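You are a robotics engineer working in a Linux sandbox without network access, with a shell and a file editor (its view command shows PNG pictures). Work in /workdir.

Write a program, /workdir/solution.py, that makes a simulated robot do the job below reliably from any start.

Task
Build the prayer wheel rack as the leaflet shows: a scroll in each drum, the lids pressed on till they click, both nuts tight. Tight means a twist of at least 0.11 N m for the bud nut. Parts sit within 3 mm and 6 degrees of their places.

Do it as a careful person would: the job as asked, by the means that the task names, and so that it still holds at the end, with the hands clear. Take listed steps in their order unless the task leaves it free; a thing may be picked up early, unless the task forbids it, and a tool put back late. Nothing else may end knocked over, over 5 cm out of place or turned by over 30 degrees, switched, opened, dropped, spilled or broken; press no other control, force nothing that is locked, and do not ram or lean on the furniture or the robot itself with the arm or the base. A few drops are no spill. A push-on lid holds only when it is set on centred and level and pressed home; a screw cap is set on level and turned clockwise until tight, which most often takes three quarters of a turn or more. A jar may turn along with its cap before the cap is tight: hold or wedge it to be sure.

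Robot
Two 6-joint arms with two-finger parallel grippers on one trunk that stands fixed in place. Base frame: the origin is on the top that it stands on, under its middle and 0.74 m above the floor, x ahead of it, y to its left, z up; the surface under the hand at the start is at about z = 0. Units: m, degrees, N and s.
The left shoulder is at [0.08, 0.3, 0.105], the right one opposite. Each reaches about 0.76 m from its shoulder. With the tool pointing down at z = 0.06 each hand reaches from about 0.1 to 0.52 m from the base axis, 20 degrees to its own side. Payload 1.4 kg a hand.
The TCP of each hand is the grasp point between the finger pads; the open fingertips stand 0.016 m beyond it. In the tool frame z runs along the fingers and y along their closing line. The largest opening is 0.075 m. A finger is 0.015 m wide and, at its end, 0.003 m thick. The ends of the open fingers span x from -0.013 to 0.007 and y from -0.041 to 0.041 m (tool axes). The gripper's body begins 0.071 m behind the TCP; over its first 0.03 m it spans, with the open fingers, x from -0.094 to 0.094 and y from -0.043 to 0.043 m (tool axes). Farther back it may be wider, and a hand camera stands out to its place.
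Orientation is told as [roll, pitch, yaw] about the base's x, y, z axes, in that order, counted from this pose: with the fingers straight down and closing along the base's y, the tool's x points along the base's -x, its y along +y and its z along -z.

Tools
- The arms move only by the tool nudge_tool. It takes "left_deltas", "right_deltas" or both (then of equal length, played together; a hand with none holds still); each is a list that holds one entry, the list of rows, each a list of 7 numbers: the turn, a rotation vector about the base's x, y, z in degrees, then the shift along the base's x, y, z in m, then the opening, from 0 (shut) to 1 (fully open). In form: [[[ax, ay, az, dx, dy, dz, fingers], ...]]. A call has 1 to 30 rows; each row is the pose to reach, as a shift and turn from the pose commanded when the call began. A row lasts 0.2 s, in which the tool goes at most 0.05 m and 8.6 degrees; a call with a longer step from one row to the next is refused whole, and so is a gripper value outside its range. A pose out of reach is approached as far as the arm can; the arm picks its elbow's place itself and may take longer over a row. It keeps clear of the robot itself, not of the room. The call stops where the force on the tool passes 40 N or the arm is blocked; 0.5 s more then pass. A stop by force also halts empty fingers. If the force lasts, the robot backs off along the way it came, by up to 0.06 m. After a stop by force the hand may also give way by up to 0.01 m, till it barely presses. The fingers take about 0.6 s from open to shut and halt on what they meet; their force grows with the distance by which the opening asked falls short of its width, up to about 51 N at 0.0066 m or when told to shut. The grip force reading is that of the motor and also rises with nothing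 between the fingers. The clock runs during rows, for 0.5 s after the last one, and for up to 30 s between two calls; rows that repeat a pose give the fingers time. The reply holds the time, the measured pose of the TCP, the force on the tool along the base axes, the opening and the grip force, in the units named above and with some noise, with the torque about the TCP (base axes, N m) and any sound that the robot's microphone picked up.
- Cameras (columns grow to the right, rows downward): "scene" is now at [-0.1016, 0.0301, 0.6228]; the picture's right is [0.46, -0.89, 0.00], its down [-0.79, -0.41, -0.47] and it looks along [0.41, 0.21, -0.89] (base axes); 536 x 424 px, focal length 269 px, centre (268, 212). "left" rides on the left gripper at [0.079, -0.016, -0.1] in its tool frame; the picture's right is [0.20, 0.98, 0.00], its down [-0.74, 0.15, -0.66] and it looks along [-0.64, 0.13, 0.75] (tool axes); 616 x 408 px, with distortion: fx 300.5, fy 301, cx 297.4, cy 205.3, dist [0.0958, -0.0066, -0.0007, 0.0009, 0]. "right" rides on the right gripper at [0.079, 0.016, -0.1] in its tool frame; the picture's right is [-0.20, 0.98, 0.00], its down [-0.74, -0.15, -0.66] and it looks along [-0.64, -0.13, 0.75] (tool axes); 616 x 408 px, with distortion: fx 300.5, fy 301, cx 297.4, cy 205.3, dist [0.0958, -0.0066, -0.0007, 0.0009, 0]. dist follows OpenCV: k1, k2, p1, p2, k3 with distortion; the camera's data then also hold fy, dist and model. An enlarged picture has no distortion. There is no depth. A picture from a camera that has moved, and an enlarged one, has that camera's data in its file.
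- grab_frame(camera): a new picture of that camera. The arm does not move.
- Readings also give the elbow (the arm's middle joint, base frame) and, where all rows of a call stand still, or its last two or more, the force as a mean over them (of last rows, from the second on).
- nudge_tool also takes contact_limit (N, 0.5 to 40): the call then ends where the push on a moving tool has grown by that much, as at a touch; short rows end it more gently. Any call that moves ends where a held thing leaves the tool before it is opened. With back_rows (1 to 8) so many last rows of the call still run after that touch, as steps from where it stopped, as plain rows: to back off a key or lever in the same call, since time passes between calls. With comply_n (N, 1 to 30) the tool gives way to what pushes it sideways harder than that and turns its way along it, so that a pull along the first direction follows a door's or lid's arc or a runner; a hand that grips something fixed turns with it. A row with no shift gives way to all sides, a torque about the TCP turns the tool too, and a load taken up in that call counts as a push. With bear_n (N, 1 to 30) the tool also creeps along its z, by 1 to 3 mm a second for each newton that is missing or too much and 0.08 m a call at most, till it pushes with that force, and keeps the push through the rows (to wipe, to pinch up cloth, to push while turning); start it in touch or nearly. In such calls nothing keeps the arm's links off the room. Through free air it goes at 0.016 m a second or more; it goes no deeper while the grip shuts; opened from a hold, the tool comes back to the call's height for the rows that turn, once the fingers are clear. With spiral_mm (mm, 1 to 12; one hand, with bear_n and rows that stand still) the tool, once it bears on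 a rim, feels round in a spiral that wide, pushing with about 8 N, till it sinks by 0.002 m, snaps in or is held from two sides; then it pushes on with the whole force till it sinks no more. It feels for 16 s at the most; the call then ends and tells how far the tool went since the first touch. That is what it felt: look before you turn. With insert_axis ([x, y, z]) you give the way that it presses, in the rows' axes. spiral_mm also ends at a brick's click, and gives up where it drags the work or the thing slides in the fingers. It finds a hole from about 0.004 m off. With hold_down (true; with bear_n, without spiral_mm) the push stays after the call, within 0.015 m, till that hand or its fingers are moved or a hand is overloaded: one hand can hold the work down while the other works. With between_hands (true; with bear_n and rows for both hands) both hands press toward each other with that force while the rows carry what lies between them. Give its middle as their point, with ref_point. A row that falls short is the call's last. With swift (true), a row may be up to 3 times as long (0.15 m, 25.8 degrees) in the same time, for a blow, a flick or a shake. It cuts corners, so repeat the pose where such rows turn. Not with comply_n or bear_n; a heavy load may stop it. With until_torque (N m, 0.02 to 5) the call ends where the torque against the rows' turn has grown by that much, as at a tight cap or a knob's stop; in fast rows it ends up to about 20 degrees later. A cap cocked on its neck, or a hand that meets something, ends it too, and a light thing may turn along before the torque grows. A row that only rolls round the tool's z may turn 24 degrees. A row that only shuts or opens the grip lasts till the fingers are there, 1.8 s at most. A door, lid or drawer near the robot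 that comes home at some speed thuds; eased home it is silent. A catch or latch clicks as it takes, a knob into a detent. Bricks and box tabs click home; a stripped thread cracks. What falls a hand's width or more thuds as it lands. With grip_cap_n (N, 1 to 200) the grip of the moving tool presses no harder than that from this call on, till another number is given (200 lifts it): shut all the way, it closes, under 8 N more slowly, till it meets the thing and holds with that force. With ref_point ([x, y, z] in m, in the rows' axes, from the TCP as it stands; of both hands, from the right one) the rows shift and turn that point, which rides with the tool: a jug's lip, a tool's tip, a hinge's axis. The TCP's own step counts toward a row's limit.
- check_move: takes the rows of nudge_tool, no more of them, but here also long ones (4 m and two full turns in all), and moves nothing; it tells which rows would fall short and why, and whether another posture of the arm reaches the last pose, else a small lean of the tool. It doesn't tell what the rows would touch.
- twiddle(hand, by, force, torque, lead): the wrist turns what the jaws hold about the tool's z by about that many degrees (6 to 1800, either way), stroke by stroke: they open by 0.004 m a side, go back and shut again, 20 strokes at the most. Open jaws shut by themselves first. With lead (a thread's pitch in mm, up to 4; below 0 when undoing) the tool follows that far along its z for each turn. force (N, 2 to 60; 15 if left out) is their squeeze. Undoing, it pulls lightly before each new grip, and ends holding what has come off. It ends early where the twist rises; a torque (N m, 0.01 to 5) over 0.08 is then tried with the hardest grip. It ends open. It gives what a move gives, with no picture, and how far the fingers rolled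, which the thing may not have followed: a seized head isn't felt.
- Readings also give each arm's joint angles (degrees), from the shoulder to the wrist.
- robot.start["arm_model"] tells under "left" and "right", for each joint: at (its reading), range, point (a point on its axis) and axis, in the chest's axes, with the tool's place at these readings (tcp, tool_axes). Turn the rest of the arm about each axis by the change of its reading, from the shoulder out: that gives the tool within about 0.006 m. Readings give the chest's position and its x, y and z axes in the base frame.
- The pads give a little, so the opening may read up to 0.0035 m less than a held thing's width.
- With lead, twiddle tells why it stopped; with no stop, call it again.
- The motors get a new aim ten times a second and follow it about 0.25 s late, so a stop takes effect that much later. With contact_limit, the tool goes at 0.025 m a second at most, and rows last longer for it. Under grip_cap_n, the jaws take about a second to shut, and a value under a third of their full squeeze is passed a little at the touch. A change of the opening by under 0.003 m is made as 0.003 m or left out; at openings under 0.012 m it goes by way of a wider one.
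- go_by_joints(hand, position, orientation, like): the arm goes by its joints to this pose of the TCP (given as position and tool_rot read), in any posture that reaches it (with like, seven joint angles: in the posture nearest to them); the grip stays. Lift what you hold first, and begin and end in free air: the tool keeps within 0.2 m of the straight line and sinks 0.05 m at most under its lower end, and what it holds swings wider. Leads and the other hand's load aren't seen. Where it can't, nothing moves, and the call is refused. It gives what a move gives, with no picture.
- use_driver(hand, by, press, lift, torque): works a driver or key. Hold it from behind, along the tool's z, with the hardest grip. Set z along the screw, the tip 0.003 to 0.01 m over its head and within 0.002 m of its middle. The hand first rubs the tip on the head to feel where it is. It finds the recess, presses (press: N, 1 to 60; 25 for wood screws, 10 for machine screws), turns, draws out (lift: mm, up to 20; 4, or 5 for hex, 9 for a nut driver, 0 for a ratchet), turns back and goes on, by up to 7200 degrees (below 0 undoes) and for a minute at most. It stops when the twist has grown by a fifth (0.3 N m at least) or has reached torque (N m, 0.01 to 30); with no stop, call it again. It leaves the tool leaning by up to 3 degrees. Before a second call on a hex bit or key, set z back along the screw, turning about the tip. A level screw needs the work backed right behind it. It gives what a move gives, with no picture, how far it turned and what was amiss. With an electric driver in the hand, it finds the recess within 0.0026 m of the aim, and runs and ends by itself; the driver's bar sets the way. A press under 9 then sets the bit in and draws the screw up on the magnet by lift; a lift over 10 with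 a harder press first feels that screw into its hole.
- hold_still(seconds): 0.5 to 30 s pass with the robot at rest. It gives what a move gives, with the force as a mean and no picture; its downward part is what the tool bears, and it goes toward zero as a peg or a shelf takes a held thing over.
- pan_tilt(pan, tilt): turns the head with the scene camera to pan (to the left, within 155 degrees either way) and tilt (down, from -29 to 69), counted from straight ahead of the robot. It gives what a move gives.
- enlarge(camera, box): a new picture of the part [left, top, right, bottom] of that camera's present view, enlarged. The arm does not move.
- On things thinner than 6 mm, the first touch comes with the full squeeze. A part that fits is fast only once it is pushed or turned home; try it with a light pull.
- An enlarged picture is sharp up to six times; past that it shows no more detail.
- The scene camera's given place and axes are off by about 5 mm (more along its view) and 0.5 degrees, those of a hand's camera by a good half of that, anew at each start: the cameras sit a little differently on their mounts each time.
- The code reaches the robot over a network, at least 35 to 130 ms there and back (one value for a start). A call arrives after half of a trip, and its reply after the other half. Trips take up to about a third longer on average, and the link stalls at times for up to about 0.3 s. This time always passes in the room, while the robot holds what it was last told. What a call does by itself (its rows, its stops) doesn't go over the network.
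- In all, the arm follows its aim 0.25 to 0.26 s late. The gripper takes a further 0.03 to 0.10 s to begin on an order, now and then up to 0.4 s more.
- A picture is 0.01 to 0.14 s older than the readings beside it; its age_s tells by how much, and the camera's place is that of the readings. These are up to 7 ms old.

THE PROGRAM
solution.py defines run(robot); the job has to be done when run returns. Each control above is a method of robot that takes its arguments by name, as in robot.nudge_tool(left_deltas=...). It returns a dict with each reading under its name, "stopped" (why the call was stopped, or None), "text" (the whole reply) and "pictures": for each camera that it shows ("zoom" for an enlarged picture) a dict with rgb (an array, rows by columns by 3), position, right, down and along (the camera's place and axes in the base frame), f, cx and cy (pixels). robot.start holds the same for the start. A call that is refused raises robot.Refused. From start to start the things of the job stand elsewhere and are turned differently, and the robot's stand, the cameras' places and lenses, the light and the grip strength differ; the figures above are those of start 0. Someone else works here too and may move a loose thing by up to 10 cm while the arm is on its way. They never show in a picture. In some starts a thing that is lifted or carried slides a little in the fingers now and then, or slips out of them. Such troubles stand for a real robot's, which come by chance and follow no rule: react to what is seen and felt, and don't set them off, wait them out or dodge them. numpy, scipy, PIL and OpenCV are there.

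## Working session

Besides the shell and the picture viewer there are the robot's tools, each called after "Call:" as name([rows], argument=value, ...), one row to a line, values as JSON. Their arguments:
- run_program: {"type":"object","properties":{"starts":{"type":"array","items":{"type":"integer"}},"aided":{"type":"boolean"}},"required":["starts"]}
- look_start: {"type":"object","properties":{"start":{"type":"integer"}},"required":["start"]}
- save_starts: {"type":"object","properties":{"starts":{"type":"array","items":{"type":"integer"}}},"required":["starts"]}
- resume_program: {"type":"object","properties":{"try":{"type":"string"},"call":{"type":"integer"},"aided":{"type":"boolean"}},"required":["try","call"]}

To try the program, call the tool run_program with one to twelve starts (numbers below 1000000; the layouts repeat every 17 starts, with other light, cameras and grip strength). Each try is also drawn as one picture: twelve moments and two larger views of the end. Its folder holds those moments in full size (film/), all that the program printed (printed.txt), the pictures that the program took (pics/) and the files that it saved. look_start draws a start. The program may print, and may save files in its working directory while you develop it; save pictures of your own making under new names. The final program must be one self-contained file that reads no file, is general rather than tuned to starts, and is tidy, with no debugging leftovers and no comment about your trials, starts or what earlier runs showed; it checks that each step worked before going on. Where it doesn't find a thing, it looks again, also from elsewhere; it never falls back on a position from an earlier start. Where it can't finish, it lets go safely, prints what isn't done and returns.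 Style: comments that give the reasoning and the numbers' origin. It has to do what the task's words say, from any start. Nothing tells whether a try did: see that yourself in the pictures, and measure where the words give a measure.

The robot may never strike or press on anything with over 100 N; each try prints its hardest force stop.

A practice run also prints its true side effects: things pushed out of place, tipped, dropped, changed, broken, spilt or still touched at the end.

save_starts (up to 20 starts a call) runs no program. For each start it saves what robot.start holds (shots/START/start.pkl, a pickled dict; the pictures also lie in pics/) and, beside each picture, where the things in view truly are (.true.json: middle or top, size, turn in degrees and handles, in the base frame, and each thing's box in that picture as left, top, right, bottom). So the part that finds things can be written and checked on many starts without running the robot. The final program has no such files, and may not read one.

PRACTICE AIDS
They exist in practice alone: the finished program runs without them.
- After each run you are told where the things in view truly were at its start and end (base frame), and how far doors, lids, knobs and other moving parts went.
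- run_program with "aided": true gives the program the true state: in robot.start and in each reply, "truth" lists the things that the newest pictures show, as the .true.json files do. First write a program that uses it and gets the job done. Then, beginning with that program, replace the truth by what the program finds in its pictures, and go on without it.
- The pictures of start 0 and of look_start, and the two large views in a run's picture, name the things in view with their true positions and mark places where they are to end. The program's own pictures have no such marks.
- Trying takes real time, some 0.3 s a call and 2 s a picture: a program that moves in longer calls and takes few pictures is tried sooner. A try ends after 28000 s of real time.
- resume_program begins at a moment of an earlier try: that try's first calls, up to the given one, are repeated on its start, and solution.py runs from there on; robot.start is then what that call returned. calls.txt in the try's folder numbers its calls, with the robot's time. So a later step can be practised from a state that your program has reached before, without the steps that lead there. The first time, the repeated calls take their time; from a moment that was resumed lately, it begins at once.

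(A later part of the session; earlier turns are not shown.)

```bash
cd /workdir && wc -l src/*.py dev/*.py && cat src/a_geometry.py src/b_vision.py
```

```text
   123 src/a_geometry.py
   308 src/b_vision.py
   106 src/c_models.py
   232 src/d_arm.py
   268 src/e_world.py
   206 src/f_plan.py
    39 src/g_job.py
    26 dev/dims.py
    93 dev/fake.py
    31 dev/hooks.py
    63 dev/kin.py
    39 dev/lib.py
    13 dev/t1.py
    12 dev/t10.py
    20 dev/t2.py
    29 dev/t3.py
    39 dev/t4.py
    43 dev/t5.py
     7 dev/t6.py
    26 dev/t7.py
    32 dev/t8.py
    15 dev/t9.py
   170 dev/vis.py
  1940 total
import itertools

import cv2
import numpy as np
from scipy.spatial.transform import Rotation

inv, norm = np.linalg.inv, np.linalg.norm
MM = 1e-3
UP = np.array([0, 0, 1.0])


# ---------------------------------------------------------------------------------------------
# Rigid motions. A pose is a 4 x 4 matrix; a small step is (rotation vector in rad, shift in m).
# ---------------------------------------------------------------------------------------------

def unit(v):
    return v / np.maximum(norm(v, axis=-1, keepdims=True), 1e-12)


def ramp(x, lo, hi):
    return np.clip((x - lo) / (hi - lo), 0, 1)


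def shift(x=0.0, y=0.0, z=0.0):
    T = np.eye(4)
    T[:3, 3] = x, y, z
    return T


def turn(axis, degrees):
    """Rotation about axis 0, 1 or 2; an array of angles gives an array of poses."""
    a = np.radians(degrees)
    i, j = (axis + 1) % 3, (axis + 2) % 3
    T = np.zeros(np.shape(a) + (4, 4))
    T[..., axis, axis] = T[..., 3, 3] = 1
    T[..., i, i] = T[..., j, j] = np.cos(a)
    T[..., j, i] = np.sin(a)
    T[..., i, j] = -np.sin(a)
    return T


def step(d):
    T = shift(*d[3:])
    T[:3, :3] = Rotation.from_rotvec(d[:3]).as_matrix()
    return T


def gap(A, B):
    """The step, in A's axes, that leads from pose A to pose B."""
    T = inv(A) @ B
    return np.r_[Rotation.from_matrix(T[:3, :3]).as_rotvec(), T[:3, 3]]


def apply(T, P):
    return np.asarray(P, float) @ np.swapaxes(T[..., :3, :3], -1, -2) + (
        T[:3, 3] if T.ndim == 2 else T[..., None, :3, 3])


def spread(degrees, mm):
    """Covariance of a step, from standard deviations (one number or one per axis)."""
    return np.diag(np.r_[np.radians(degrees) * np.ones(3), np.multiply(mm, MM) * np.ones(3)] ** 2)


def heading(v):
    return np.degrees(np.arctan2(v[..., 1], v[..., 0]))


# ---------------------------------------------------------------------------------------------
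# Arm kinematics. The lengths are those of robot.start["arm_model"]. Joints, in degrees: base,
# shoulder, elbow, wrist pitch, wrist yaw, roll, with the same signs for both arms.
# ---------------------------------------------------------------------------------------------

SIDE = {"left": 1, "right": -1}
SHOULDER, UPPER_ARM, FOREARM, ELBOW_BEND, WRIST = 0.02, 0.264, 0.25224, 13.76, 0.074
ROLL_TO_TCP = shift(0.044, 0, 0.1662)
DOWN = turn(1, 180)  # the tool at orientation [0, 0, 0]
LIMITS = np.array([[-148, -88, 14, -88, -88, -118], [148, 118, 175, 88, 88, 118]])


def base_of(hand):
    return np.array([0.06, 0.3 * SIDE[hand], 0.105])


def links(hand, q):
    """Poses of shoulder, elbow, wrist pitch, wrist yaw and TCP; q may be an array of postures."""
    q = np.asarray(q, float).T
    shoulder = shift(*base_of(hand)) @ turn(2, q[0]) @ shift(x=SHOULDER) @ turn(1, q[1])
    elbow = shoulder @ shift(z=UPPER_ARM) @ turn(1, q[2] - ELBOW_BEND)
    pitch = elbow @ shift(z=FOREARM) @ turn(1, q[3] + ELBOW_BEND - 180)
    yaw = pitch @ shift(z=-WRIST) @ turn(0, q[4])
    return shoulder, elbow, pitch, yaw, yaw @ turn(2, q[5]) @ DOWN @ ROLL_TO_TCP


def forward(hand, q):
    return links(hand, q)[-1]


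def inverse(hand, T):
    """The posture (elbow up) for a TCP pose or an array of them; NaN where out of reach."""
    T = T @ inv(ROLL_TO_TCP) @ DOWN
    c = T[..., :3, 3] - base_of(hand)
    base = heading(c)
    M = turn(2, -base) @ T
    pitch = np.arctan2(M[..., 0, 2], M[..., 2, 2])
    r = np.hypot(c[..., 0], c[..., 1]) + WRIST * np.sin(pitch) - SHOULDER
    z = c[..., 2] + WRIST * np.cos(pitch)
    cosine = (r * r + z * z - UPPER_ARM ** 2 - FOREARM ** 2) / (2 * UPPER_ARM * FOREARM)
    bend = np.arccos(np.where(np.abs(cosine) <= 1, cosine, np.nan))
    lift = np.arctan2(r, z) - np.arctan2(FOREARM * np.sin(bend), UPPER_ARM + FOREARM * np.cos(bend))
    lift, elbow = np.degrees(lift), np.degrees(bend) + ELBOW_BEND
    return np.stack([base, lift, elbow, np.degrees(pitch) + 180 - lift - elbow,
                     np.degrees(np.arcsin(np.clip(-M[..., 1, 2], -1, 1))),
                     np.degrees(np.arctan2(M[..., 1, 0], M[..., 1, 1]))], -1)


def room_in_joints(q):
    """Degrees left to the nearest joint limit; below 0 for a posture that can't be taken."""
    return np.nan_to_num(np.minimum(q - LIMITS[0], LIMITS[1] - q).min(-1), nan=-99)


def pointing(yaw, tilt):
    """Tool orientation with a level closing line, the fingers tilted from plumb toward yaw."""
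    return turn(2, yaw) @ turn(1, -np.asarray(tilt)) @ DOWN


# ---------------------------------------------------------------------------------------------
# Pictures, and shapes whose outlines are fitted to them
# ---------------------------------------------------------------------------------------------

def sample(image, uv):
    """Bilinear samples of an image at an array of pixel positions."""
    flat = uv.reshape(-1, 2).astype(np.float32)
    if not len(flat):
        return np.zeros(uv.shape[:-1] + image.shape[2:])
    rows = np.pad(flat, ((0, -len(flat) % 1024), (0, 0))).reshape(-1, 1024, 2)
    out = cv2.remap(image, rows, None, cv2.INTER_LINEAR, borderMode=cv2.BORDER_REPLICATE)
    return out.reshape(-1, *image.shape[2:])[:len(flat)].reshape(uv.shape[:-1] + image.shape[2:])


class View:
    """A picture with its lens, and maps (0 to 1) of where it shows which material."""

    def __init__(self, picture):
        self.picture = picture  #DEV
        self.rgb = cv2.GaussianBlur(picture["rgb"].astype(np.float32), (0, 0), 0.6)
        self.size = np.array(self.rgb.shape[1::-1])
        self.f = np.array([picture["f"], picture.get("fy", picture["f"])])
        self.centre = np.array([picture["cx"], picture["cy"]]) - 0.5  # as an index, not a corner
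        self.dist = np.array(picture.get("dist", np.zeros(5)), float)
        self.told = shift(*picture["position"])
        axes = np.array([picture["right"], picture["down"], picture["along"]]).T
        self.told[:3, :3] = Rotation.from_matrix(axes).as_matrix()
        # Ratios of the channels don't depend on the brightness. With u = log R/G, v = log G/B
        # the table is at (0.26, 0.38) give or take 0.06, grey and white near (0.05, 0.05), brass
        # and paper at v > 0.9, copper at u > 0.6, and lacquer, even with a sheen, at u > v + 0.2.
        log = np.log(self.rgb + 4)
        u, v = log[..., 0] - log[..., 1], log[..., 1] - log[..., 2]
        gold = ramp(v, 0.55, 0.9)
        self.warmth, self.blocked = u + v, np.zeros_like(u)
        self.maps = {"gold": gold,
                     "copper": np.maximum(gold, ramp(u, 0.4, 0.62) * ramp(v, 0.25, 0.45)),
                     "red": ramp(u - v, 0.03, 0.22) * ramp(u, 0.08, 0.18),
                     "black": ramp(self.rgb[..., 0], 110, 70) * ramp(u + v, 0.75, 0.5),
                     "wood": ((np.abs(u - 0.28) < 0.17) & (np.abs(v - 0.42) < 0.2)).astype(np.float32)}

    def project(self, P):
        """Pixels of points given in the camera's axes."""
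        depth = np.maximum(P[..., 2], 1e-3)
        x, y = P[..., 0] / depth, P[..., 1] / depth
        k1, k2, p1, p2, _ = self.dist
        r2 = np.minimum(x * x + y * y, 4)
        k = 1 + r2 * (k1 + k2 * r2)
        return np.stack([x * k + 2 * p1 * x * y + p2 * (r2 + 2 * x * x),
                         y * k + p1 * (r2 + 2 * y * y) + 2 * p2 * x * y], -1) * self.f + self.centre

    def on_level(self, camera, uv, z):
        """Where the ray of a pixel meets the level z, or None."""
        plain = np.reshape((uv - self.centre) / self.f, (1, 1, 2))
        ray = camera[:3, :3] @ np.r_[cv2.undistortPoints(plain, np.eye(3), self.dist).ravel(), 1]
        return camera[:3, 3] + ray * (z - camera[2, 3]) / ray[2] if ray[2] < -0.1 else None

    def inside(self, uv, margin=2):
        return ((uv > margin) & (uv < self.size - 1 - margin)).all(-1)

    def shows(self, uv):
        return self.inside(uv) & (sample(self.blocked, uv) < 0.5)


# Each shape gives its outline as seen from an eye (points, and the outward normals of the planes
# of sight through them), and tells which points it hides from that eye. Shapes are given in mm.

class Box:
    def __init__(self, centre, size, colour="red", bevel=1.6):
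        self.centre, self.half = np.multiply(centre, MM), np.multiply(size, MM / 2)
        self.colour, self.bevel = colour, bevel * MM

    def outline(self, eye):
        e, core, P, N = eye - self.centre, self.half - self.bevel, [], []
        for k, a, b in itertools.product(range(3), (-1, 1), (-1, 1)):
            i, j = (k + 1) % 3, (k + 2) % 3
            if (e[i] * a > self.half[i]) != (e[j] * b > self.half[j]):
                count = max(2, round(self.half[k] / (2.5 * MM)))
                Q = np.zeros((count, 3))
                Q[:, k] = ((np.arange(count) + 0.5) / count * 2 - 1) * (core[k] - MM)
                Q[:, i], Q[:, j] = a * core[i], b * core[j]
                n = unit(np.cross(np.eye(3)[k], Q - e))
                N.append(n * np.sign(n[:, i] * a + n[:, j] * b)[:, None])
                P.append(self.centre + Q + self.bevel * N[-1])
        return np.vstack(P + [np.zeros((0, 3))]), np.vstack(N + [np.zeros((0, 3))])

    def hides(self, eye, P, grow):
        d = eye - P + 1e-12
        a, b = (self.centre - self.half - grow - P) / d, (self.centre + self.half + grow - P) / d
        near, far = np.minimum(a, b).max(1), np.maximum(a, b).min(1)
        return (far > near) & (far > 0) & (near < 1)

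    def distance(self, P):
        d = np.abs(P - self.centre) - self.half
        return norm(np.maximum(d, 0), axis=-1) + np.minimum(d.max(-1), 0)


class Turned:
    """A convex body of revolution; the profile lists (radius, height) from the bottom up."""

    def __init__(self, profile, colour, x=0, pitch=2):
        self.r, self.z = np.transpose(profile) * MM
        self.centre, self.colour, self.pitch = np.array([x * MM, 0, 0]), colour, pitch * MM

    def outline(self, eye):
        e, r, z = eye - self.centre, self.r, self.z
        # Each face (bottom, the bands, top) is seen up to some angle round from the eye's side.
        # A band ends there in a straight edge; a corner ring shows between two such angles.
        n = np.vstack([[0, -1], unit(np.c_[np.diff(z), -np.diff(r)]), [0, 1]])
        cosine = (n[:, 0] * np.r_[r[0], r] - n[:, 1] * (e[2] - np.r_[z[0], z])) / np.maximum(
            n[:, 0] * norm(e[:2]), 1e-9)
        end, rows = np.arccos(np.clip(cosine, -1, 1)), []  # angle, radius, height, tangent
        for k in range(len(r)):
            count = round(abs(end[k + 1] - end[k]) * r[k] / self.pitch)
            rows += [(end[k] + (end[k + 1] - end[k]) * (i + 0.5) / count, r[k], z[k], 0, 1, 0)
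                     for i in range(count)]
            if k + 1 < len(r) and abs(cosine[k + 1]) < 1:
                dr, dz = r[k + 1] - r[k], z[k + 1] - z[k]
                count = round(np.hypot(dr, dz) / self.pitch)
                rows += [(end[k + 1], r[k] + dr * (i + 0.5) / count, z[k] + dz * (i + 0.5) / count,
                          dr, 0, dz) for i in range(count)]
        rows = np.reshape(rows, (-1, 6))
        rows = np.vstack([rows, rows * [-1, 1, 1, 1, 1, 1]])
        a = np.arctan2(e[1], e[0]) + rows[:, 0]
        out = np.c_[np.cos(a), np.sin(a), 0 * a]
        Q = rows[:, 1:2] * out + rows[:, 2:3] * UP
        N = unit(np.cross(rows[:, 3:4] * out + rows[:, 4:5] * np.cross(UP, out) + rows[:, 5:] * UP, Q - e))
        return self.centre + Q, N * np.sign(((Q - z.mean() * UP) * N).sum(1))[:, None]

    def beyond(self, P):
        """How far points lie outside the profile, to the side (negative inside)."""
        return np.hypot(P[..., 0] - self.centre[0], P[..., 1]) - np.interp(P[..., 2], self.z, self.r)

    def hides(self, eye, P, grow):
        p, d = P - self.centre, eye - P + 1e-12
        a, b = (d[:, :2] ** 2).sum(1), (p[:, :2] * d[:, :2]).sum(1)
        root = np.sqrt(np.maximum(b * b - a * ((p[:, :2] ** 2).sum(1) - (self.r.max() + grow) ** 2), 0))
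        low, high = (self.z[0] - grow - p[:, 2]) / d[:, 2], (self.z[-1] + grow - p[:, 2]) / d[:, 2]
        near = np.maximum(np.maximum((-b - root) / a, np.minimum(low, high)), 0)
        far = np.minimum(np.minimum((-b + root) / a, np.maximum(low, high)), 1)
        t = near[:, None] + (far - near)[:, None] * np.linspace(0.03, 0.97, 7)
        return (far > near) & (self.beyond(P[:, None] + t[..., None] * d[:, None]) < grow).any(1)

    def distance(self, P):
        d = np.stack([self.beyond(P), np.maximum(self.z[0] - P[..., 2], P[..., 2] - self.z[-1])], -1)
        return norm(np.maximum(d, 0), axis=-1) + np.minimum(d.max(-1), 0)


class Ring:
    """A circle that shows as a plain edge from above (facing 1) or from below (facing -1)."""
    colour = "plain"

    def __init__(self, r, z, x=0, facing=1):
        self.r, self.centre, self.facing = r * MM, np.array([x, 0, z]) * MM, facing

    def outline(self, eye):
        count = max(12, round(np.pi * self.r / MM)) * int((eye - self.centre)[2] * self.facing > 0)
        a = np.linspace(0, 2 * np.pi, count, endpoint=False)
        out = np.c_[np.cos(a), np.sin(a), 0 * a]
        Q = self.centre + self.r * out
        N = unit(np.cross(np.cross(UP, out), Q - eye))
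        return Q, N * np.sign((N * out).sum(1))[:, None]

    def hides(self, eye, P, grow):
        return np.zeros(len(P), bool)

    def distance(self, P):
        return np.ones(P.shape[:-1])


class Wedge:
    """A length of one finger between two sections, each (z, x back, x front, y inside, y outside)."""

    def __init__(self, sections, width, side, colour):
        self.corners = np.array([[(back, inner, z), (front, inner, z), (front, outer, z), (back, outer, z)]
                                 for z, back, front, inner, outer in sections]) * MM
        self.corners[..., 1] = side * (self.corners[..., 1] + width / 2)
        a, b = self.corners
        self.middle, self.colour = self.corners.mean((0, 1)), colour
        normals = np.vstack([unit(np.cross(np.roll(a, -1, 0) - a, b - a)), UP, UP])
        points = np.vstack([a, a[0], b[0]])
        self.normals = normals * np.sign(((points - self.middle) * normals).sum(1))[:, None]
        self.levels = (self.normals * points).sum(1)

    def outline(self, eye):
        seen, (a, b) = self.normals @ eye > self.levels, self.corners
        lines = [(a[k], b[k]) for k in range(4) if seen[k] != seen[k - 1 if k else 3]]
        lines += [(a[k], a[(k + 1) % 4]) for k in range(4) if seen[k] != seen[4] and a[0, 2] > 0.015]
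        P, N = [np.zeros((0, 3))], [np.zeros((0, 3))]
        for start, end in lines:
            count = max(2, round(norm(end - start) / (1.5 * MM)))
            P.append(start + (end - start) * ((np.arange(count) + 0.5) / count)[:, None])
            n = unit(np.cross(end - start, P[-1] - eye))
            N.append(n * np.sign(((P[-1] - self.middle) * n).sum(1))[:, None])
        return np.vstack(P), np.vstack(N)

    def hides(self, eye, P, grow):
        rate = (eye - P) @ self.normals.T + 1e-12
        t = (self.levels + grow - P @ self.normals.T) / rate
        near, far = np.where(rate < 0, t, 0).max(1), np.where(rate > 0, t, 1).min(1)
        return far > np.maximum(near, 0)


def outline(shapes, T, others=()):
    """Visible outline points, normals and materials of a model that stands at T before the camera.
    others lists what may hide it, as (pose before the camera, shapes)."""
    eye = inv(T)[:3, 3]
    pieces = [(i, *shape.outline(eye)) for i, shape in enumerate(shapes) if shape.colour]
    P, N = np.vstack([p[1] for p in pieces]), np.vstack([p[2] for p in pieces])
    owner = np.concatenate([np.full(len(p[1]), p[0]) for p in pieces])
    C = np.array([shapes[i].colour for i in owner], str)
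    before, keep = P + unit(eye - P) * 2 * MM, np.ones(len(P), bool)
    behind = P + 0.5 * (P - eye) + 1.2 * MM * N  # an edge doesn't show against its own material
    for i, shape in enumerate(shapes):
        alike = (C == shape.colour) & (shape.colour in ("red", "copper", "gold"))
        keep &= (owner == i) | ~shape.hides(eye, np.where(alike[:, None], behind, before), 0.2 * MM)
    for pose, screen in others:
        far_eye, far_points = inv(pose)[:3, 3], apply(inv(pose) @ T, before)
        for shape in screen:
            keep &= ~shape.hides(far_eye, far_points, 0.6 * MM)
    return P[keep], N[keep], C[keep]


def in_pixels(view, T, P, N):
    """Outline points in the picture: pixels, normals, pixels per step of the model, and if in view."""
    points, normals, tiny = apply(T, P), N @ T[:3, :3].T, 1e-5
    uv = view.project(points)
    along = unit(view.project(points + tiny * np.cross(normals, unit(points))) - uv)
    n = np.c_[along[:, 1], -along[:, 0]]
    rate = ((view.project(points + tiny * normals) - uv) * n).sum(1)[:, None] / tiny
    return uv, n * np.sign(rate), np.c_[np.cross(P, N), N] * np.abs(rate), (points[:, 2] > 0.02) & view.shows(uv)


def search(view, shapes, T, cov, others=(), rounds=6, count=400):
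    """Coarse pose (model to camera): an annealed random search, within the covariance cov, for the
    outline that has the model's material on its inner side and not on its outer side."""
    rng, root, colour = np.random.default_rng(0), np.linalg.cholesky(cov), shapes[0].colour
    X = np.zeros((1, 6))
    for level in range(rounds):
        best, width = T @ step(root @ X[0]), 0.5 ** level
        P, N, C = outline(shapes, best, others if level > 1 else ())
        pick = np.flatnonzero(C == colour)
        pick = pick[::max(1, len(pick) // 120)]
        uv, n, J, shown = in_pixels(view, best, P[pick], N[pick])
        if shown.sum() < 5:
            break
        doubt = np.sqrt(np.median(((J[shown] @ root) ** 2).sum(1))) * width
        blur = max(1.0, min(0.3 * doubt, 0.2 * np.ptp(uv[shown], axis=0).min()))
        if doubt < 0.7:
            break
        image = cv2.GaussianBlur(view.maps[colour], (0, 0), 0.7 * blur)
        X = np.vstack([X, X[rng.integers(len(X), size=count)] + rng.normal(size=(count, 6)) * width])
        D = X @ root.T
        R = T[:3, :3] @ Rotation.from_rotvec(D[:, :3]).as_matrix()
        U = view.project(P[pick] @ R.transpose(0, 2, 1) + apply(T, D[:, 3:])[:, None])
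        contrast = (sample(image, U - 1.3 * blur * n) - sample(image, U + 1.3 * blur * n)) * view.inside(U, 0)
        score = contrast.sum(1) / max(shown.sum(), 0.3 * len(pick)) - 0.004 * (X ** 2).sum(1)
        X = X[np.argsort(-score)[:count // (20 if level < rounds // 2 else 60)]]
    return T @ step(root @ X[0])


def edges(view, uv, n, C, reach):
    """The four likeliest edges along each normal: their offsets in pixels and their weights."""
    d = np.arange(-reach - 3, reach + 3.01, 0.5)
    line, across = uv[:, None] + d[:, None] * n[:, None], np.c_[-n[:, 1], n[:, 0]][:, None]
    rgb = sum(sample(view.rgb, line + k * across) for k in (-1.2, 0, 1.2)) / 3
    change, light = norm(rgb[:, 8:-4] - rgb[:, 4:-8], axis=2), rgb.mean(2) + 25
    inner, outer, fits = light[:, 2:-10], light[:, 10:-2], np.ones(change.shape)
    contrast = change / np.sqrt(inner * outer)
    for colour in set(C):
        k = C == colour
        if colour in view.maps:  # that material inside, and best another one outside
            m = sample(view.maps[colour], line[k])
            fits[k] = 0.25 * m[:, 1:-11] + 0.75 * np.clip(m[:, 1:-11] - m[:, 11:-1], -0.3, 1)
        elif colour == "steel":  # greyer than what lies behind it
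            m = sample(view.warmth, line[k])
            fits[k] = ramp(m[:, 10:-2] - m[:, 2:-10], -0.02, 0.12)
    weight = np.maximum(fits, 0) * contrast / (contrast + 0.12) * view.inside(line[:, 6:-6], 1)
    before, here, after = change[:, :-2], change[:, 1:-1], change[:, 2:]
    weight = weight[:, 1:-1] * ((here >= before) & (here > after))
    offset = d[7:-7] + 0.25 * (before - after) / np.minimum(before - 2 * here + after, -1e-6)
    offset += (0.4 * (outer - inner) / (outer + inner))[:, 1:-1]  # blur lets the light side grow
    best = np.argsort(-weight, 1)[:, :4]
    return np.take_along_axis(offset, best, 1), np.take_along_axis(weight, best, 1)


def fit(view, shapes, T, prior, cov, others=(), reaches=(7, 4, 3)):
    """Fine pose from the edges near the outline at T, weighed against the pose prior (covariance
    cov). Returns the pose, its covariance, the share of the outline found and its point count."""
    W = inv(cov)
    for reach in reaches:
        P, N, C = outline(shapes, T, others)
        uv, n, J, shown = in_pixels(view, T, P, N)
        if shown.sum() < 8:
            return T, cov, 0.0, 0
        offset, weight = edges(view, uv[shown], n[shown], C[shown], reach)
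        J, x, off_prior = J[shown], np.zeros(6), gap(prior, T)
        for sigma in np.geomspace(0.45 * reach, max(0.5, 0.15 * reach), 6):
            w = weight * np.exp(-0.5 * ((offset - (J @ x)[:, None]) / sigma) ** 2)
            w /= w.sum(1, keepdims=True) + 0.08
            found = w.sum(1)
            # Neighbouring points err alike, so each counts as twice as noisy as it is.
            H = J.T @ (J * found[:, None]) / (2 * sigma) ** 2 + W
            x = np.linalg.solve(H, J.T @ (w * offset).sum(1) / (2 * sigma) ** 2 - W @ off_prior)
        T = T @ step(x)
    fit.last = dict(P=P[shown], M=N[shown], C=C[shown], J=J, w=found, res=(w * offset).sum(1) / np.maximum(found, 1e-9) - J @ x)  #DEV
    return T, inv(H), found.mean(), len(found)
```

```bash
cd /workdir && cat src/c_models.py src/d_arm.py
```

```text
# ---------------------------------------------------------------------------------------------
# The things of the job and the robot's body, in mm. The sizes were measured by fitting these very
# shapes to close pictures. A model's origin is the middle of its underside.
# ---------------------------------------------------------------------------------------------

SPINDLES, STUDS = (-76, 0, 76), (-128, 128)
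SPINDLE_TOP, STUD_TOP = 118.5, 131.7

SHAPES = {
    "stand": [Box((0, 0, 13.25), (290, 84, 26.5))]
    + [Box((x, 0, 67.25), (22, 22, 81.5)) for x in STUDS]
    + [Turned([(2.9, 108), (2.9, 130.2), (1.8, STUD_TOP)], "steel", x) for x in STUDS]
    + [Turned([(2.5, 26.5), (2.5, 115.6), (0.8, SPINDLE_TOP)], "steel", x, pitch=3) for x in SPINDLES],
    "bush": [Turned([(10, 0), (10, 9)], "gold", pitch=1.2), Ring(4, 9)],
    "drum": [Turned([(26, 40.5), (26, 44.5), (24.8, 48)], "copper"),
             Turned([(24.8, 0), (26, 3.5), (26, 7.5)], "copper"),
             Turned([(24.8, 7.5), (24.8, 40.5)], "copper"), Ring(22.7, 48)],
    "scroll": [Turned([(18, 0), (19, 1), (19, 35.6), (17.7, 36.9)], "gold"), Ring(3.4, 35)],
    "lid": [Turned([(26, 6.2), (26, 9), (8.6, 14)], "gold"),
            Turned([(8.6, 14), (8.6, 25), (7.6, 26)], "plain", pitch=1.5), Ring(2.85, 26)],
    "rail": [Box((0, 0, 7.5), (290, 30, 15), bevel=1.2)] + [Ring(3.6, 15, x) for x in SPINDLES + STUDS],
    "nut": [Turned([(10, 0), (12.6, 2.9), (12.7, 12.2), (5.2, 21.5), (0.9, 27)], "gold", pitch=1.5)],
}


class Kind:
    """How one kind of part is held and where it goes. Lengths are given in mm, the grip in N."""

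    def __init__(self, name, places, seat, height, width, low, pad, grip):
        self.name, self.places, self.grip = name, places, grip
        self.seat, self.height = seat * MM, height * MM  # its underside on the stand; its height
        self.width, self.low = width * MM, low * MM  # width where it is held; fingertips' height
        self.pad = np.array([pad[0], 0, pad[1]]) * MM  # the point of the pads that meets its axis
        self.tip = (STUD_TOP if places == STUDS or name == "rail" else SPINDLE_TOP) * MM


# In the leaflet's order. Drum and scroll are held high, so that they hang plumb and the scroll can
# be let well into its drum; a lid is held by its knob.
KINDS = {kind.name: kind for kind in (
    Kind("bush", SPINDLES, 26.5, 9, 20, 1.5, (-1, 11), 20),
    Kind("drum", SPINDLES, 35.5, 48, 52, 27, (-5, 5), 20),
    Kind("scroll", SPINDLES, 38.5, 37, 38, 24, (-2, 10), 12),
    Kind("lid", SPINDLES, 77.3, 26, 17, 15.5, (-1, 11), 30),
    Kind("rail", (0,), 108, 15, 30, 3, (-2, 10), 45),
    Kind("nut", STUDS, 123, 27, 25.5, 3, (-1, 11), 25))}

OPEN = 0.075
FINGER = [(15.5, -5.4, 5.5, 0, 2.8), (2.5, -17.5, 5.6, 0, 5.0), (-11.6, -30.1, 5.6, 0.85, 7.55),
          (-40.5, -56.7, 5.5, 2.7, 19.8), (-62, -85, 5.5, 3.5, 29)]


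def finger_shapes(width):
    wedges = [Wedge(FINGER[i:i + 2], width, side, "black" if i < 3 else None)
              for side in (-1, 1) for i in range(4)]
    return wedges + [Box((-38, 0, -80), (106, 70 + width / MM, 40), None)]


def chain(start, end, radius, count):
    """Balls (x, y, z, radius) along a line."""
    return np.c_[np.linspace(start, end, count), np.full(count, radius)]


def hand_balls(hand, width):
    """The hand as balls in tool axes. Their radii include a margin that grows away from the tips."""
    balls, table = [], np.array(FINGER)[::-1]
    for z in (15.5, 9, 2.5, -4, -11.6, -19, -26, -33, -40.5, -51, -62):
        back, front, _, thick = (np.interp(z, table[:, 0], table[:, k]) for k in range(1, 5))
        for side in (-1, 1):
            y = side * (width / 2 / MM + thick / 2)
            inset = min(thick / 2, (front - back) / 4)
            balls.append(chain((back + inset, y, z), (front - inset, y, z), thick / 2 + 0.5,
                               2 + int((front - back) / max(thick, 9))))
    balls += [chain((x, -36, -84), (x, 36, -84), 17, 5) for x in (-84, -64, -44, -24, -4)]
    balls += [chain((-44, 0, -120), (-44, 0, -165), 38, 3), chain((15, 0, -125), (65, 0, -115), 12, 4),
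              [(89, -16 * SIDE[hand], -111, 25)]]  # motor, the camera's stalk, the camera
    return np.vstack(balls) * MM


def part_balls(name):
    if name == "rail":
        return np.vstack([chain((-138, y, 7.5), (138, y, 7.5), 8.5, 15) for y in (-7, 7)]) * MM
    kind = KINDS[name]
    r = 0.026 if name == "lid" else kind.width / 2
    return np.array([(r * np.cos(a), r * np.sin(a), z, MM) for a in np.radians(range(0, 360, 45))
                     for z in (0, min(kind.height, r))] + [(0, 0, 0, MM)])


FOOT_PLATES = [Box((60, y, 6), (74, 202, 12)) for y in (-300, 300)]
# The arms' columns, and the head's post, which leans back from its foot at the origin.
FIXED_BALLS = np.vstack([chain((60, y, 25), (70, y, 105), 50, 3) for y in (-300, 300)]
                        + [chain((0, 0, 50), (-120, 0, 440), 27, 14), [(0, 0, 0, 55)]]) * MM


def link_balls(hand, q):
    """Balls for the upper arm (the first six), forearm and wrist; q may be an array of postures."""
    shoulder, elbow, pitch, yaw, tool = links(hand, q)
    pieces = [(shoulder, chain((0, 0, 45), (0, 0, 264), 44, 6)), (elbow, chain((-55, 0, 14), (-40, 0, 75), 48, 2)),
              (elbow, chain((-32, 0, 120), (0, 0, 252), 38, 4)), (yaw, chain((0, 0, 0), (0, 0, 0), 40, 1))]
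    return np.concatenate([carried(T, balls * MM) for T, balls in pieces], -2)


def carried(T, balls):
    points = apply(T, balls[:, :3])
    return np.concatenate([points, np.broadcast_to(balls[:, 3:], points.shape[:-1] + (1,))], -1)


# ---------------------------------------------------------------------------------------------
# What is known only roughly: joint zeros, camera mounts and the things' poses share one Kalman
# filter, so that every picture improves both the things' places and the arm that took it.
# ---------------------------------------------------------------------------------------------

class Setback(Exception):
    """A step didn't work out; the job looks again and tries anew."""


class Belief:
    def __init__(self):
        self.x, self.P = np.zeros(0), np.zeros((0, 0))

    def add(self, cov):
        slot = len(self.x) + np.arange(len(cov))
        self.x, self.P = np.pad(self.x, (0, len(cov))), np.pad(self.P, (0, len(cov)))
        self.loosen(slot, cov)
        return slot

    def loosen(self, slot, cov, keep=1.0):
        """Keep that share of what is known about these numbers, and add new doubt."""
        keep = keep * np.ones(len(slot))
        self.x[slot] *= keep
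        self.P[slot] *= keep[:, None]
        self.P[:, slot] *= keep
        self.P[np.ix_(slot, slot)] += cov

    def predict(self, pose, slots):
        """For a function that gives a pose: its value, its slope and its covariance."""
        T, J, tiny = pose(), np.zeros((6, len(self.x))), 1e-5
        for i in np.unique(slots):
            self.x[i] += tiny
            J[:, i] = gap(T, pose()) / tiny
            self.x[i] -= tiny
        return T, J, J @ self.P @ J.T + spread(0.03, 0.1)

    def learn(self, pose, J, before, T, after):
        """Take in that this pose, expected with covariance before, is T with covariance after."""
        gain = self.P @ J.T @ inv(before)
        for _ in range(3):  # repeated, since the first errors are too large for one linear step
            self.x += gain @ gap(pose(), T)
        self.P -= gain @ (before - after) @ gain.T
        self.P = (self.P + self.P.T) / 2


def on_table(mm, degrees=0.1):
    """Covariance of something that stands flat, its place and heading known that well."""
    return spread((0.1, 0.1, degrees), (mm, mm, 0.15))


class Thing:
    """A rigid thing whose pose is given in that of its carrier: the table, the stand or an arm."""

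    def __init__(self, belief, name, pose, cov):
        self.belief, self.name, self.shapes = belief, name, SHAPES[name]
        self.kind, self.size = KINDS.get(name), 0.16 if name in ("stand", "rail") else 0.045
        self.carrier, self.anchor, self.slot = None, pose, belief.add(cov)

    def local(self):
        return self.anchor @ step(self.belief.x[self.slot])

    def pose(self):
        return self.carrier.pose() @ self.local() if self.carrier else self.local()

    def slots(self):
        return np.r_[self.slot, self.carrier.slots()] if self.carrier else self.slot

    def put(self, carrier, local, cov):
        self.carrier, self.anchor = carrier, local
        self.belief.loosen(self.slot, cov, keep=0)


# Friction lets each joint trail its command by about this many degrees (measured by reversing).
LAG = np.array([0.4, 0.75, 1.1, 1.1, 0.9, 0.9])
# Backlash and whatever else no reading shows, in degrees; gravity holds three joints to one side.
PLAY = np.array([0.22, 0.12, 0.12, 0.15, 0.25, 0.3])


class Arm:
    """One arm. Postures q are motor readings; poses are where the tool is believed to be truly."""

    def __init__(self, rig, hand):
        self.rig, self.belief, self.hand = rig, rig.belief, hand
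        self.zero = self.belief.add(np.diag([2.0, 2.5, 3.0, 3.0, 2.0, 2.0]) ** 2)  # degrees
        self.sag = self.belief.add(np.eye(4) * 6.0 ** 2)  # degrees per metre of lever
        self.play = self.belief.add(np.diag(PLAY ** 2))
        self.mount = self.belief.add(spread(0.35, (2.5, 2.5, 4)))
        self.q, self.load, self.opening, self.lag = None, None, 1.0, np.array([-LAG, LAG])
        self.take(rig.robot.start)
        self.command, self.told = self.q.copy(), self.reading
        self.lens = inv(self.reading) @ View(rig.robot.start["pictures"][hand]).told

    def take(self, reply):
        """Take over the readings of a reply."""
        j, side = reply[self.hand + "_joint angles"], SIDE[self.hand]
        q = np.array([-side * j[0], j[1], j[3], j[4], side * (j[5] - 90), side * j[6]])
        self.reading = shift(*reply[self.hand + "_position"])
        self.reading[:3, :3] = Rotation.from_euler(
            "xyz", reply[self.hand + "_tool_rot"], degrees=True).as_matrix() @ DOWN[:3, :3]
        finer = inverse(self.hand, self.reading)  # the pose is told more finely than the angles
        q = finer if np.abs(finer - q).max() < 0.4 else q
        if self.q is not None and np.abs(q - self.q).max() > 0.12:
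            moved = np.abs(q - self.q)
            keep = np.exp(-moved / 10)
            fresh = PLAY ** 2 * (1 - keep ** 2) + np.minimum(moved, 0.6 * PLAY) ** 2
            self.belief.loosen(self.play, np.diag(fresh), keep)
        self.q, self.levers, self.width = q, self.levers_at(q), reply[self.hand + "_gripper_width"]

    def levers_at(self, q):
        """For the four joints that bear weight: how far out the rest of the arm hangs."""
        frames = links(self.hand, q)
        points = [T[..., :3, 3] for T in frames]
        return np.stack([(np.cross(UP, np.mean(points[i + 1:], 0) - points[i]) * frames[i][..., :3, axis]).sum(-1)
                         for i, axis in enumerate((1, 1, 1, 0))], -1)

    def error(self, levers):
        x = self.belief.x
        return x[self.zero] + x[self.play] + (levers * x[self.sag]) @ np.eye(4, 6, 1)

    def true(self, q):
        return q + self.error(self.levers_at(q))

    def pose(self):
        return forward(self.hand, self.q + self.error(self.levers))

    def slots(self):
        return np.r_[self.zero, self.sag, self.play]

    def balls(self):
        return np.vstack([link_balls(self.hand, self.true(self.q)),
                          carried(self.pose(), hand_balls(self.hand, self.width))])

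    def posture(self, T):
        """The readings at which the tool truly is at T (or at each of an array of poses)."""
        true = inverse(self.hand, T)
        return true - self.error(self.levers_at(true - self.error(self.levers_at(true))))

    def rows(self, commands):
        poses = forward(self.hand, commands)
        turns = Rotation.from_matrix(poses[:, :3, :3] @ self.told[:3, :3].T).as_rotvec(degrees=True)
        return [np.c_[turns, poses[:, :3, 3] - self.told[:3, 3], np.full(len(poses), self.opening)].tolist()]

    def spaced(self, postures, stride=0.047, degrees=8.2, start=None):
        """The postures, with as many between them as keep each row within these steps."""
        out = [self.command if start is None else start]
        for q in postures:
            for count in itertools.count(1):
                way = np.linspace(out[-1], q, count + 1)
                T = forward(self.hand, way)
                turned = Rotation.from_matrix(T[1:, :3, :3] @ T[:-1, :3, :3].transpose(0, 2, 1)).magnitude()
                if norm(np.diff(T[:, :3, 3], axis=0), axis=1).max() <= stride and turned.max() <= np.radians(degrees):
                    break
            out += list(way[1:])
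        return np.array(out[1:])

    def send(self, commands, **options):
        """Give joint commands as rows. Raises a Setback where the robot ends the call early."""
        commands = self.spaced(np.clip(commands, LIMITS[0] + 0.3, LIMITS[1] - 0.3))
        for part in np.array_split(commands, (len(commands) + 29) // 30):
            reply = self.rig.call("nudge_tool", **{self.hand + "_deltas": self.rows(part)}, **options)
            self.command, self.told = part[-1], forward(self.hand, part[-1])
            if reply["stopped"]:
                self.command, self.told = self.q.copy(), self.reading
                raise Setback(f"the {self.hand} arm stopped: {reply['stopped']}")
        return reply

    def follow(self, path, free=True, **options):
        """Pass through postures. Each joint's command leads by its friction lag, so that it arrives."""
        path = np.vstack([self.q, path])
        if not np.isfinite(path).all():
            raise Setback("a pose is out of reach")
        lead, commands, way = self.command - self.q, [], np.zeros(6)
        for i in range(1, len(path)):
            ahead = path[i:] - path[i - 1]
            far = np.abs(ahead) > 0.12  # a joint with less to go is better left where it sticks
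            first = np.sign(ahead[far.argmax(0), range(6)]) * far.any(0)
            lead = np.where(first > 0, self.lag[1], np.where(first < 0, self.lag[0], lead))
            way = np.where(first != 0, first, way)
            commands.append(np.where(way != 0, path[i] + lead, self.command))
        reply = self.send(commands + commands[-1:], **options)
        lag = self.command - self.q
        log("follow", self.hand, "miss", self.q - path[-1], "mm", (self.reading - forward(self.hand, path[-1]))[:3, 3] / MM, "way", way)  #DEV
        if free:  # the lag changes with posture and load: learn it from each move through free air
            if np.abs(lag).max() > 4:
                self.command, self.told = self.q.copy(), self.reading
                raise Setback(f"the {self.hand} arm fell short")
            for j in np.flatnonzero((np.abs(path[-1] - path[0]) > 0.8) & (way * lag > 0) & (np.abs(lag) < 2.2)):
                self.lag[int(way[j] > 0), j] += 0.5 * (lag[j] - self.lag[int(way[j] > 0), j])
        return reply

    def line(self, goal, stride=0.012, **options):
        """Take the tool straight to a pose, by that far a row."""
        start = self.pose()
        d = gap(start, goal)
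        count = int(max(norm(d[3:]) / stride, norm(d[:3]) / (3 * stride))) + 1
        return self.follow(self.posture(np.array([start @ step(d * t) for t in np.linspace(0, 1, count + 1)[1:]])),
                           **options)

    def swing(self, postures):
        """Go through postures by the joints, easing off at the end so as not to overshoot."""
        path = self.spaced(postures, 0.04, 7.5, self.q)
        last = np.vstack([self.q, path])[-2]
        self.follow(np.vstack([path[:-1], last + 0.7 * (path[-1] - last), path[-1]]))

    def trim(self, goal, point, weights):
        """Make a small correction, judged at a point of the tool and weighted by (turn, shift) about
        the base's axes. Every joint that is moved misses by a little, so the fewest that do are."""
        def miss(T):
            return weights * np.r_[Rotation.from_matrix(goal[:3, :3] @ T[:3, :3].T).as_rotvec(),
                                   apply(goal, point) - apply(T, point)]

        true = self.true(self.q)
        wanted = miss(forward(self.hand, true))
        J = np.array([(wanted - miss(forward(self.hand, true + 0.1 * e))) / 0.1 for e in np.eye(6)]).T
        options = []
        for used in itertools.product((0, 1), repeat=6):
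            dq = np.linalg.lstsq(J * used, wanted, rcond=1e-6)[0]
            doubt = np.where(dq * (self.command - self.q) > 0, 0.13, 0.22) * used
            options.append((norm(wanted - J @ dq) ** 2 + norm(J * doubt) ** 2, dq * used))
        dq = min(options, key=lambda option: option[0])[1]
        lead = np.where(dq > 0, np.maximum(self.lag[1], self.command - self.q),
                        np.minimum(self.lag[0], self.command - self.q))
        before = self.q  #DEV
        self.send([np.where(np.abs(dq) > 0.02, self.q + dq + lead, self.command)] * 2)
        log("trim", self.hand, "asked", dq, "got", self.q - before)  #DEV

    def set_fingers(self, width, force=None):
        """Open to a width, or with a width of 0 grip with that force."""
        self.opening = min(width / OPEN, 1.0)
        self.send([self.command], **({"grip_cap_n": force} if force else {}))
```

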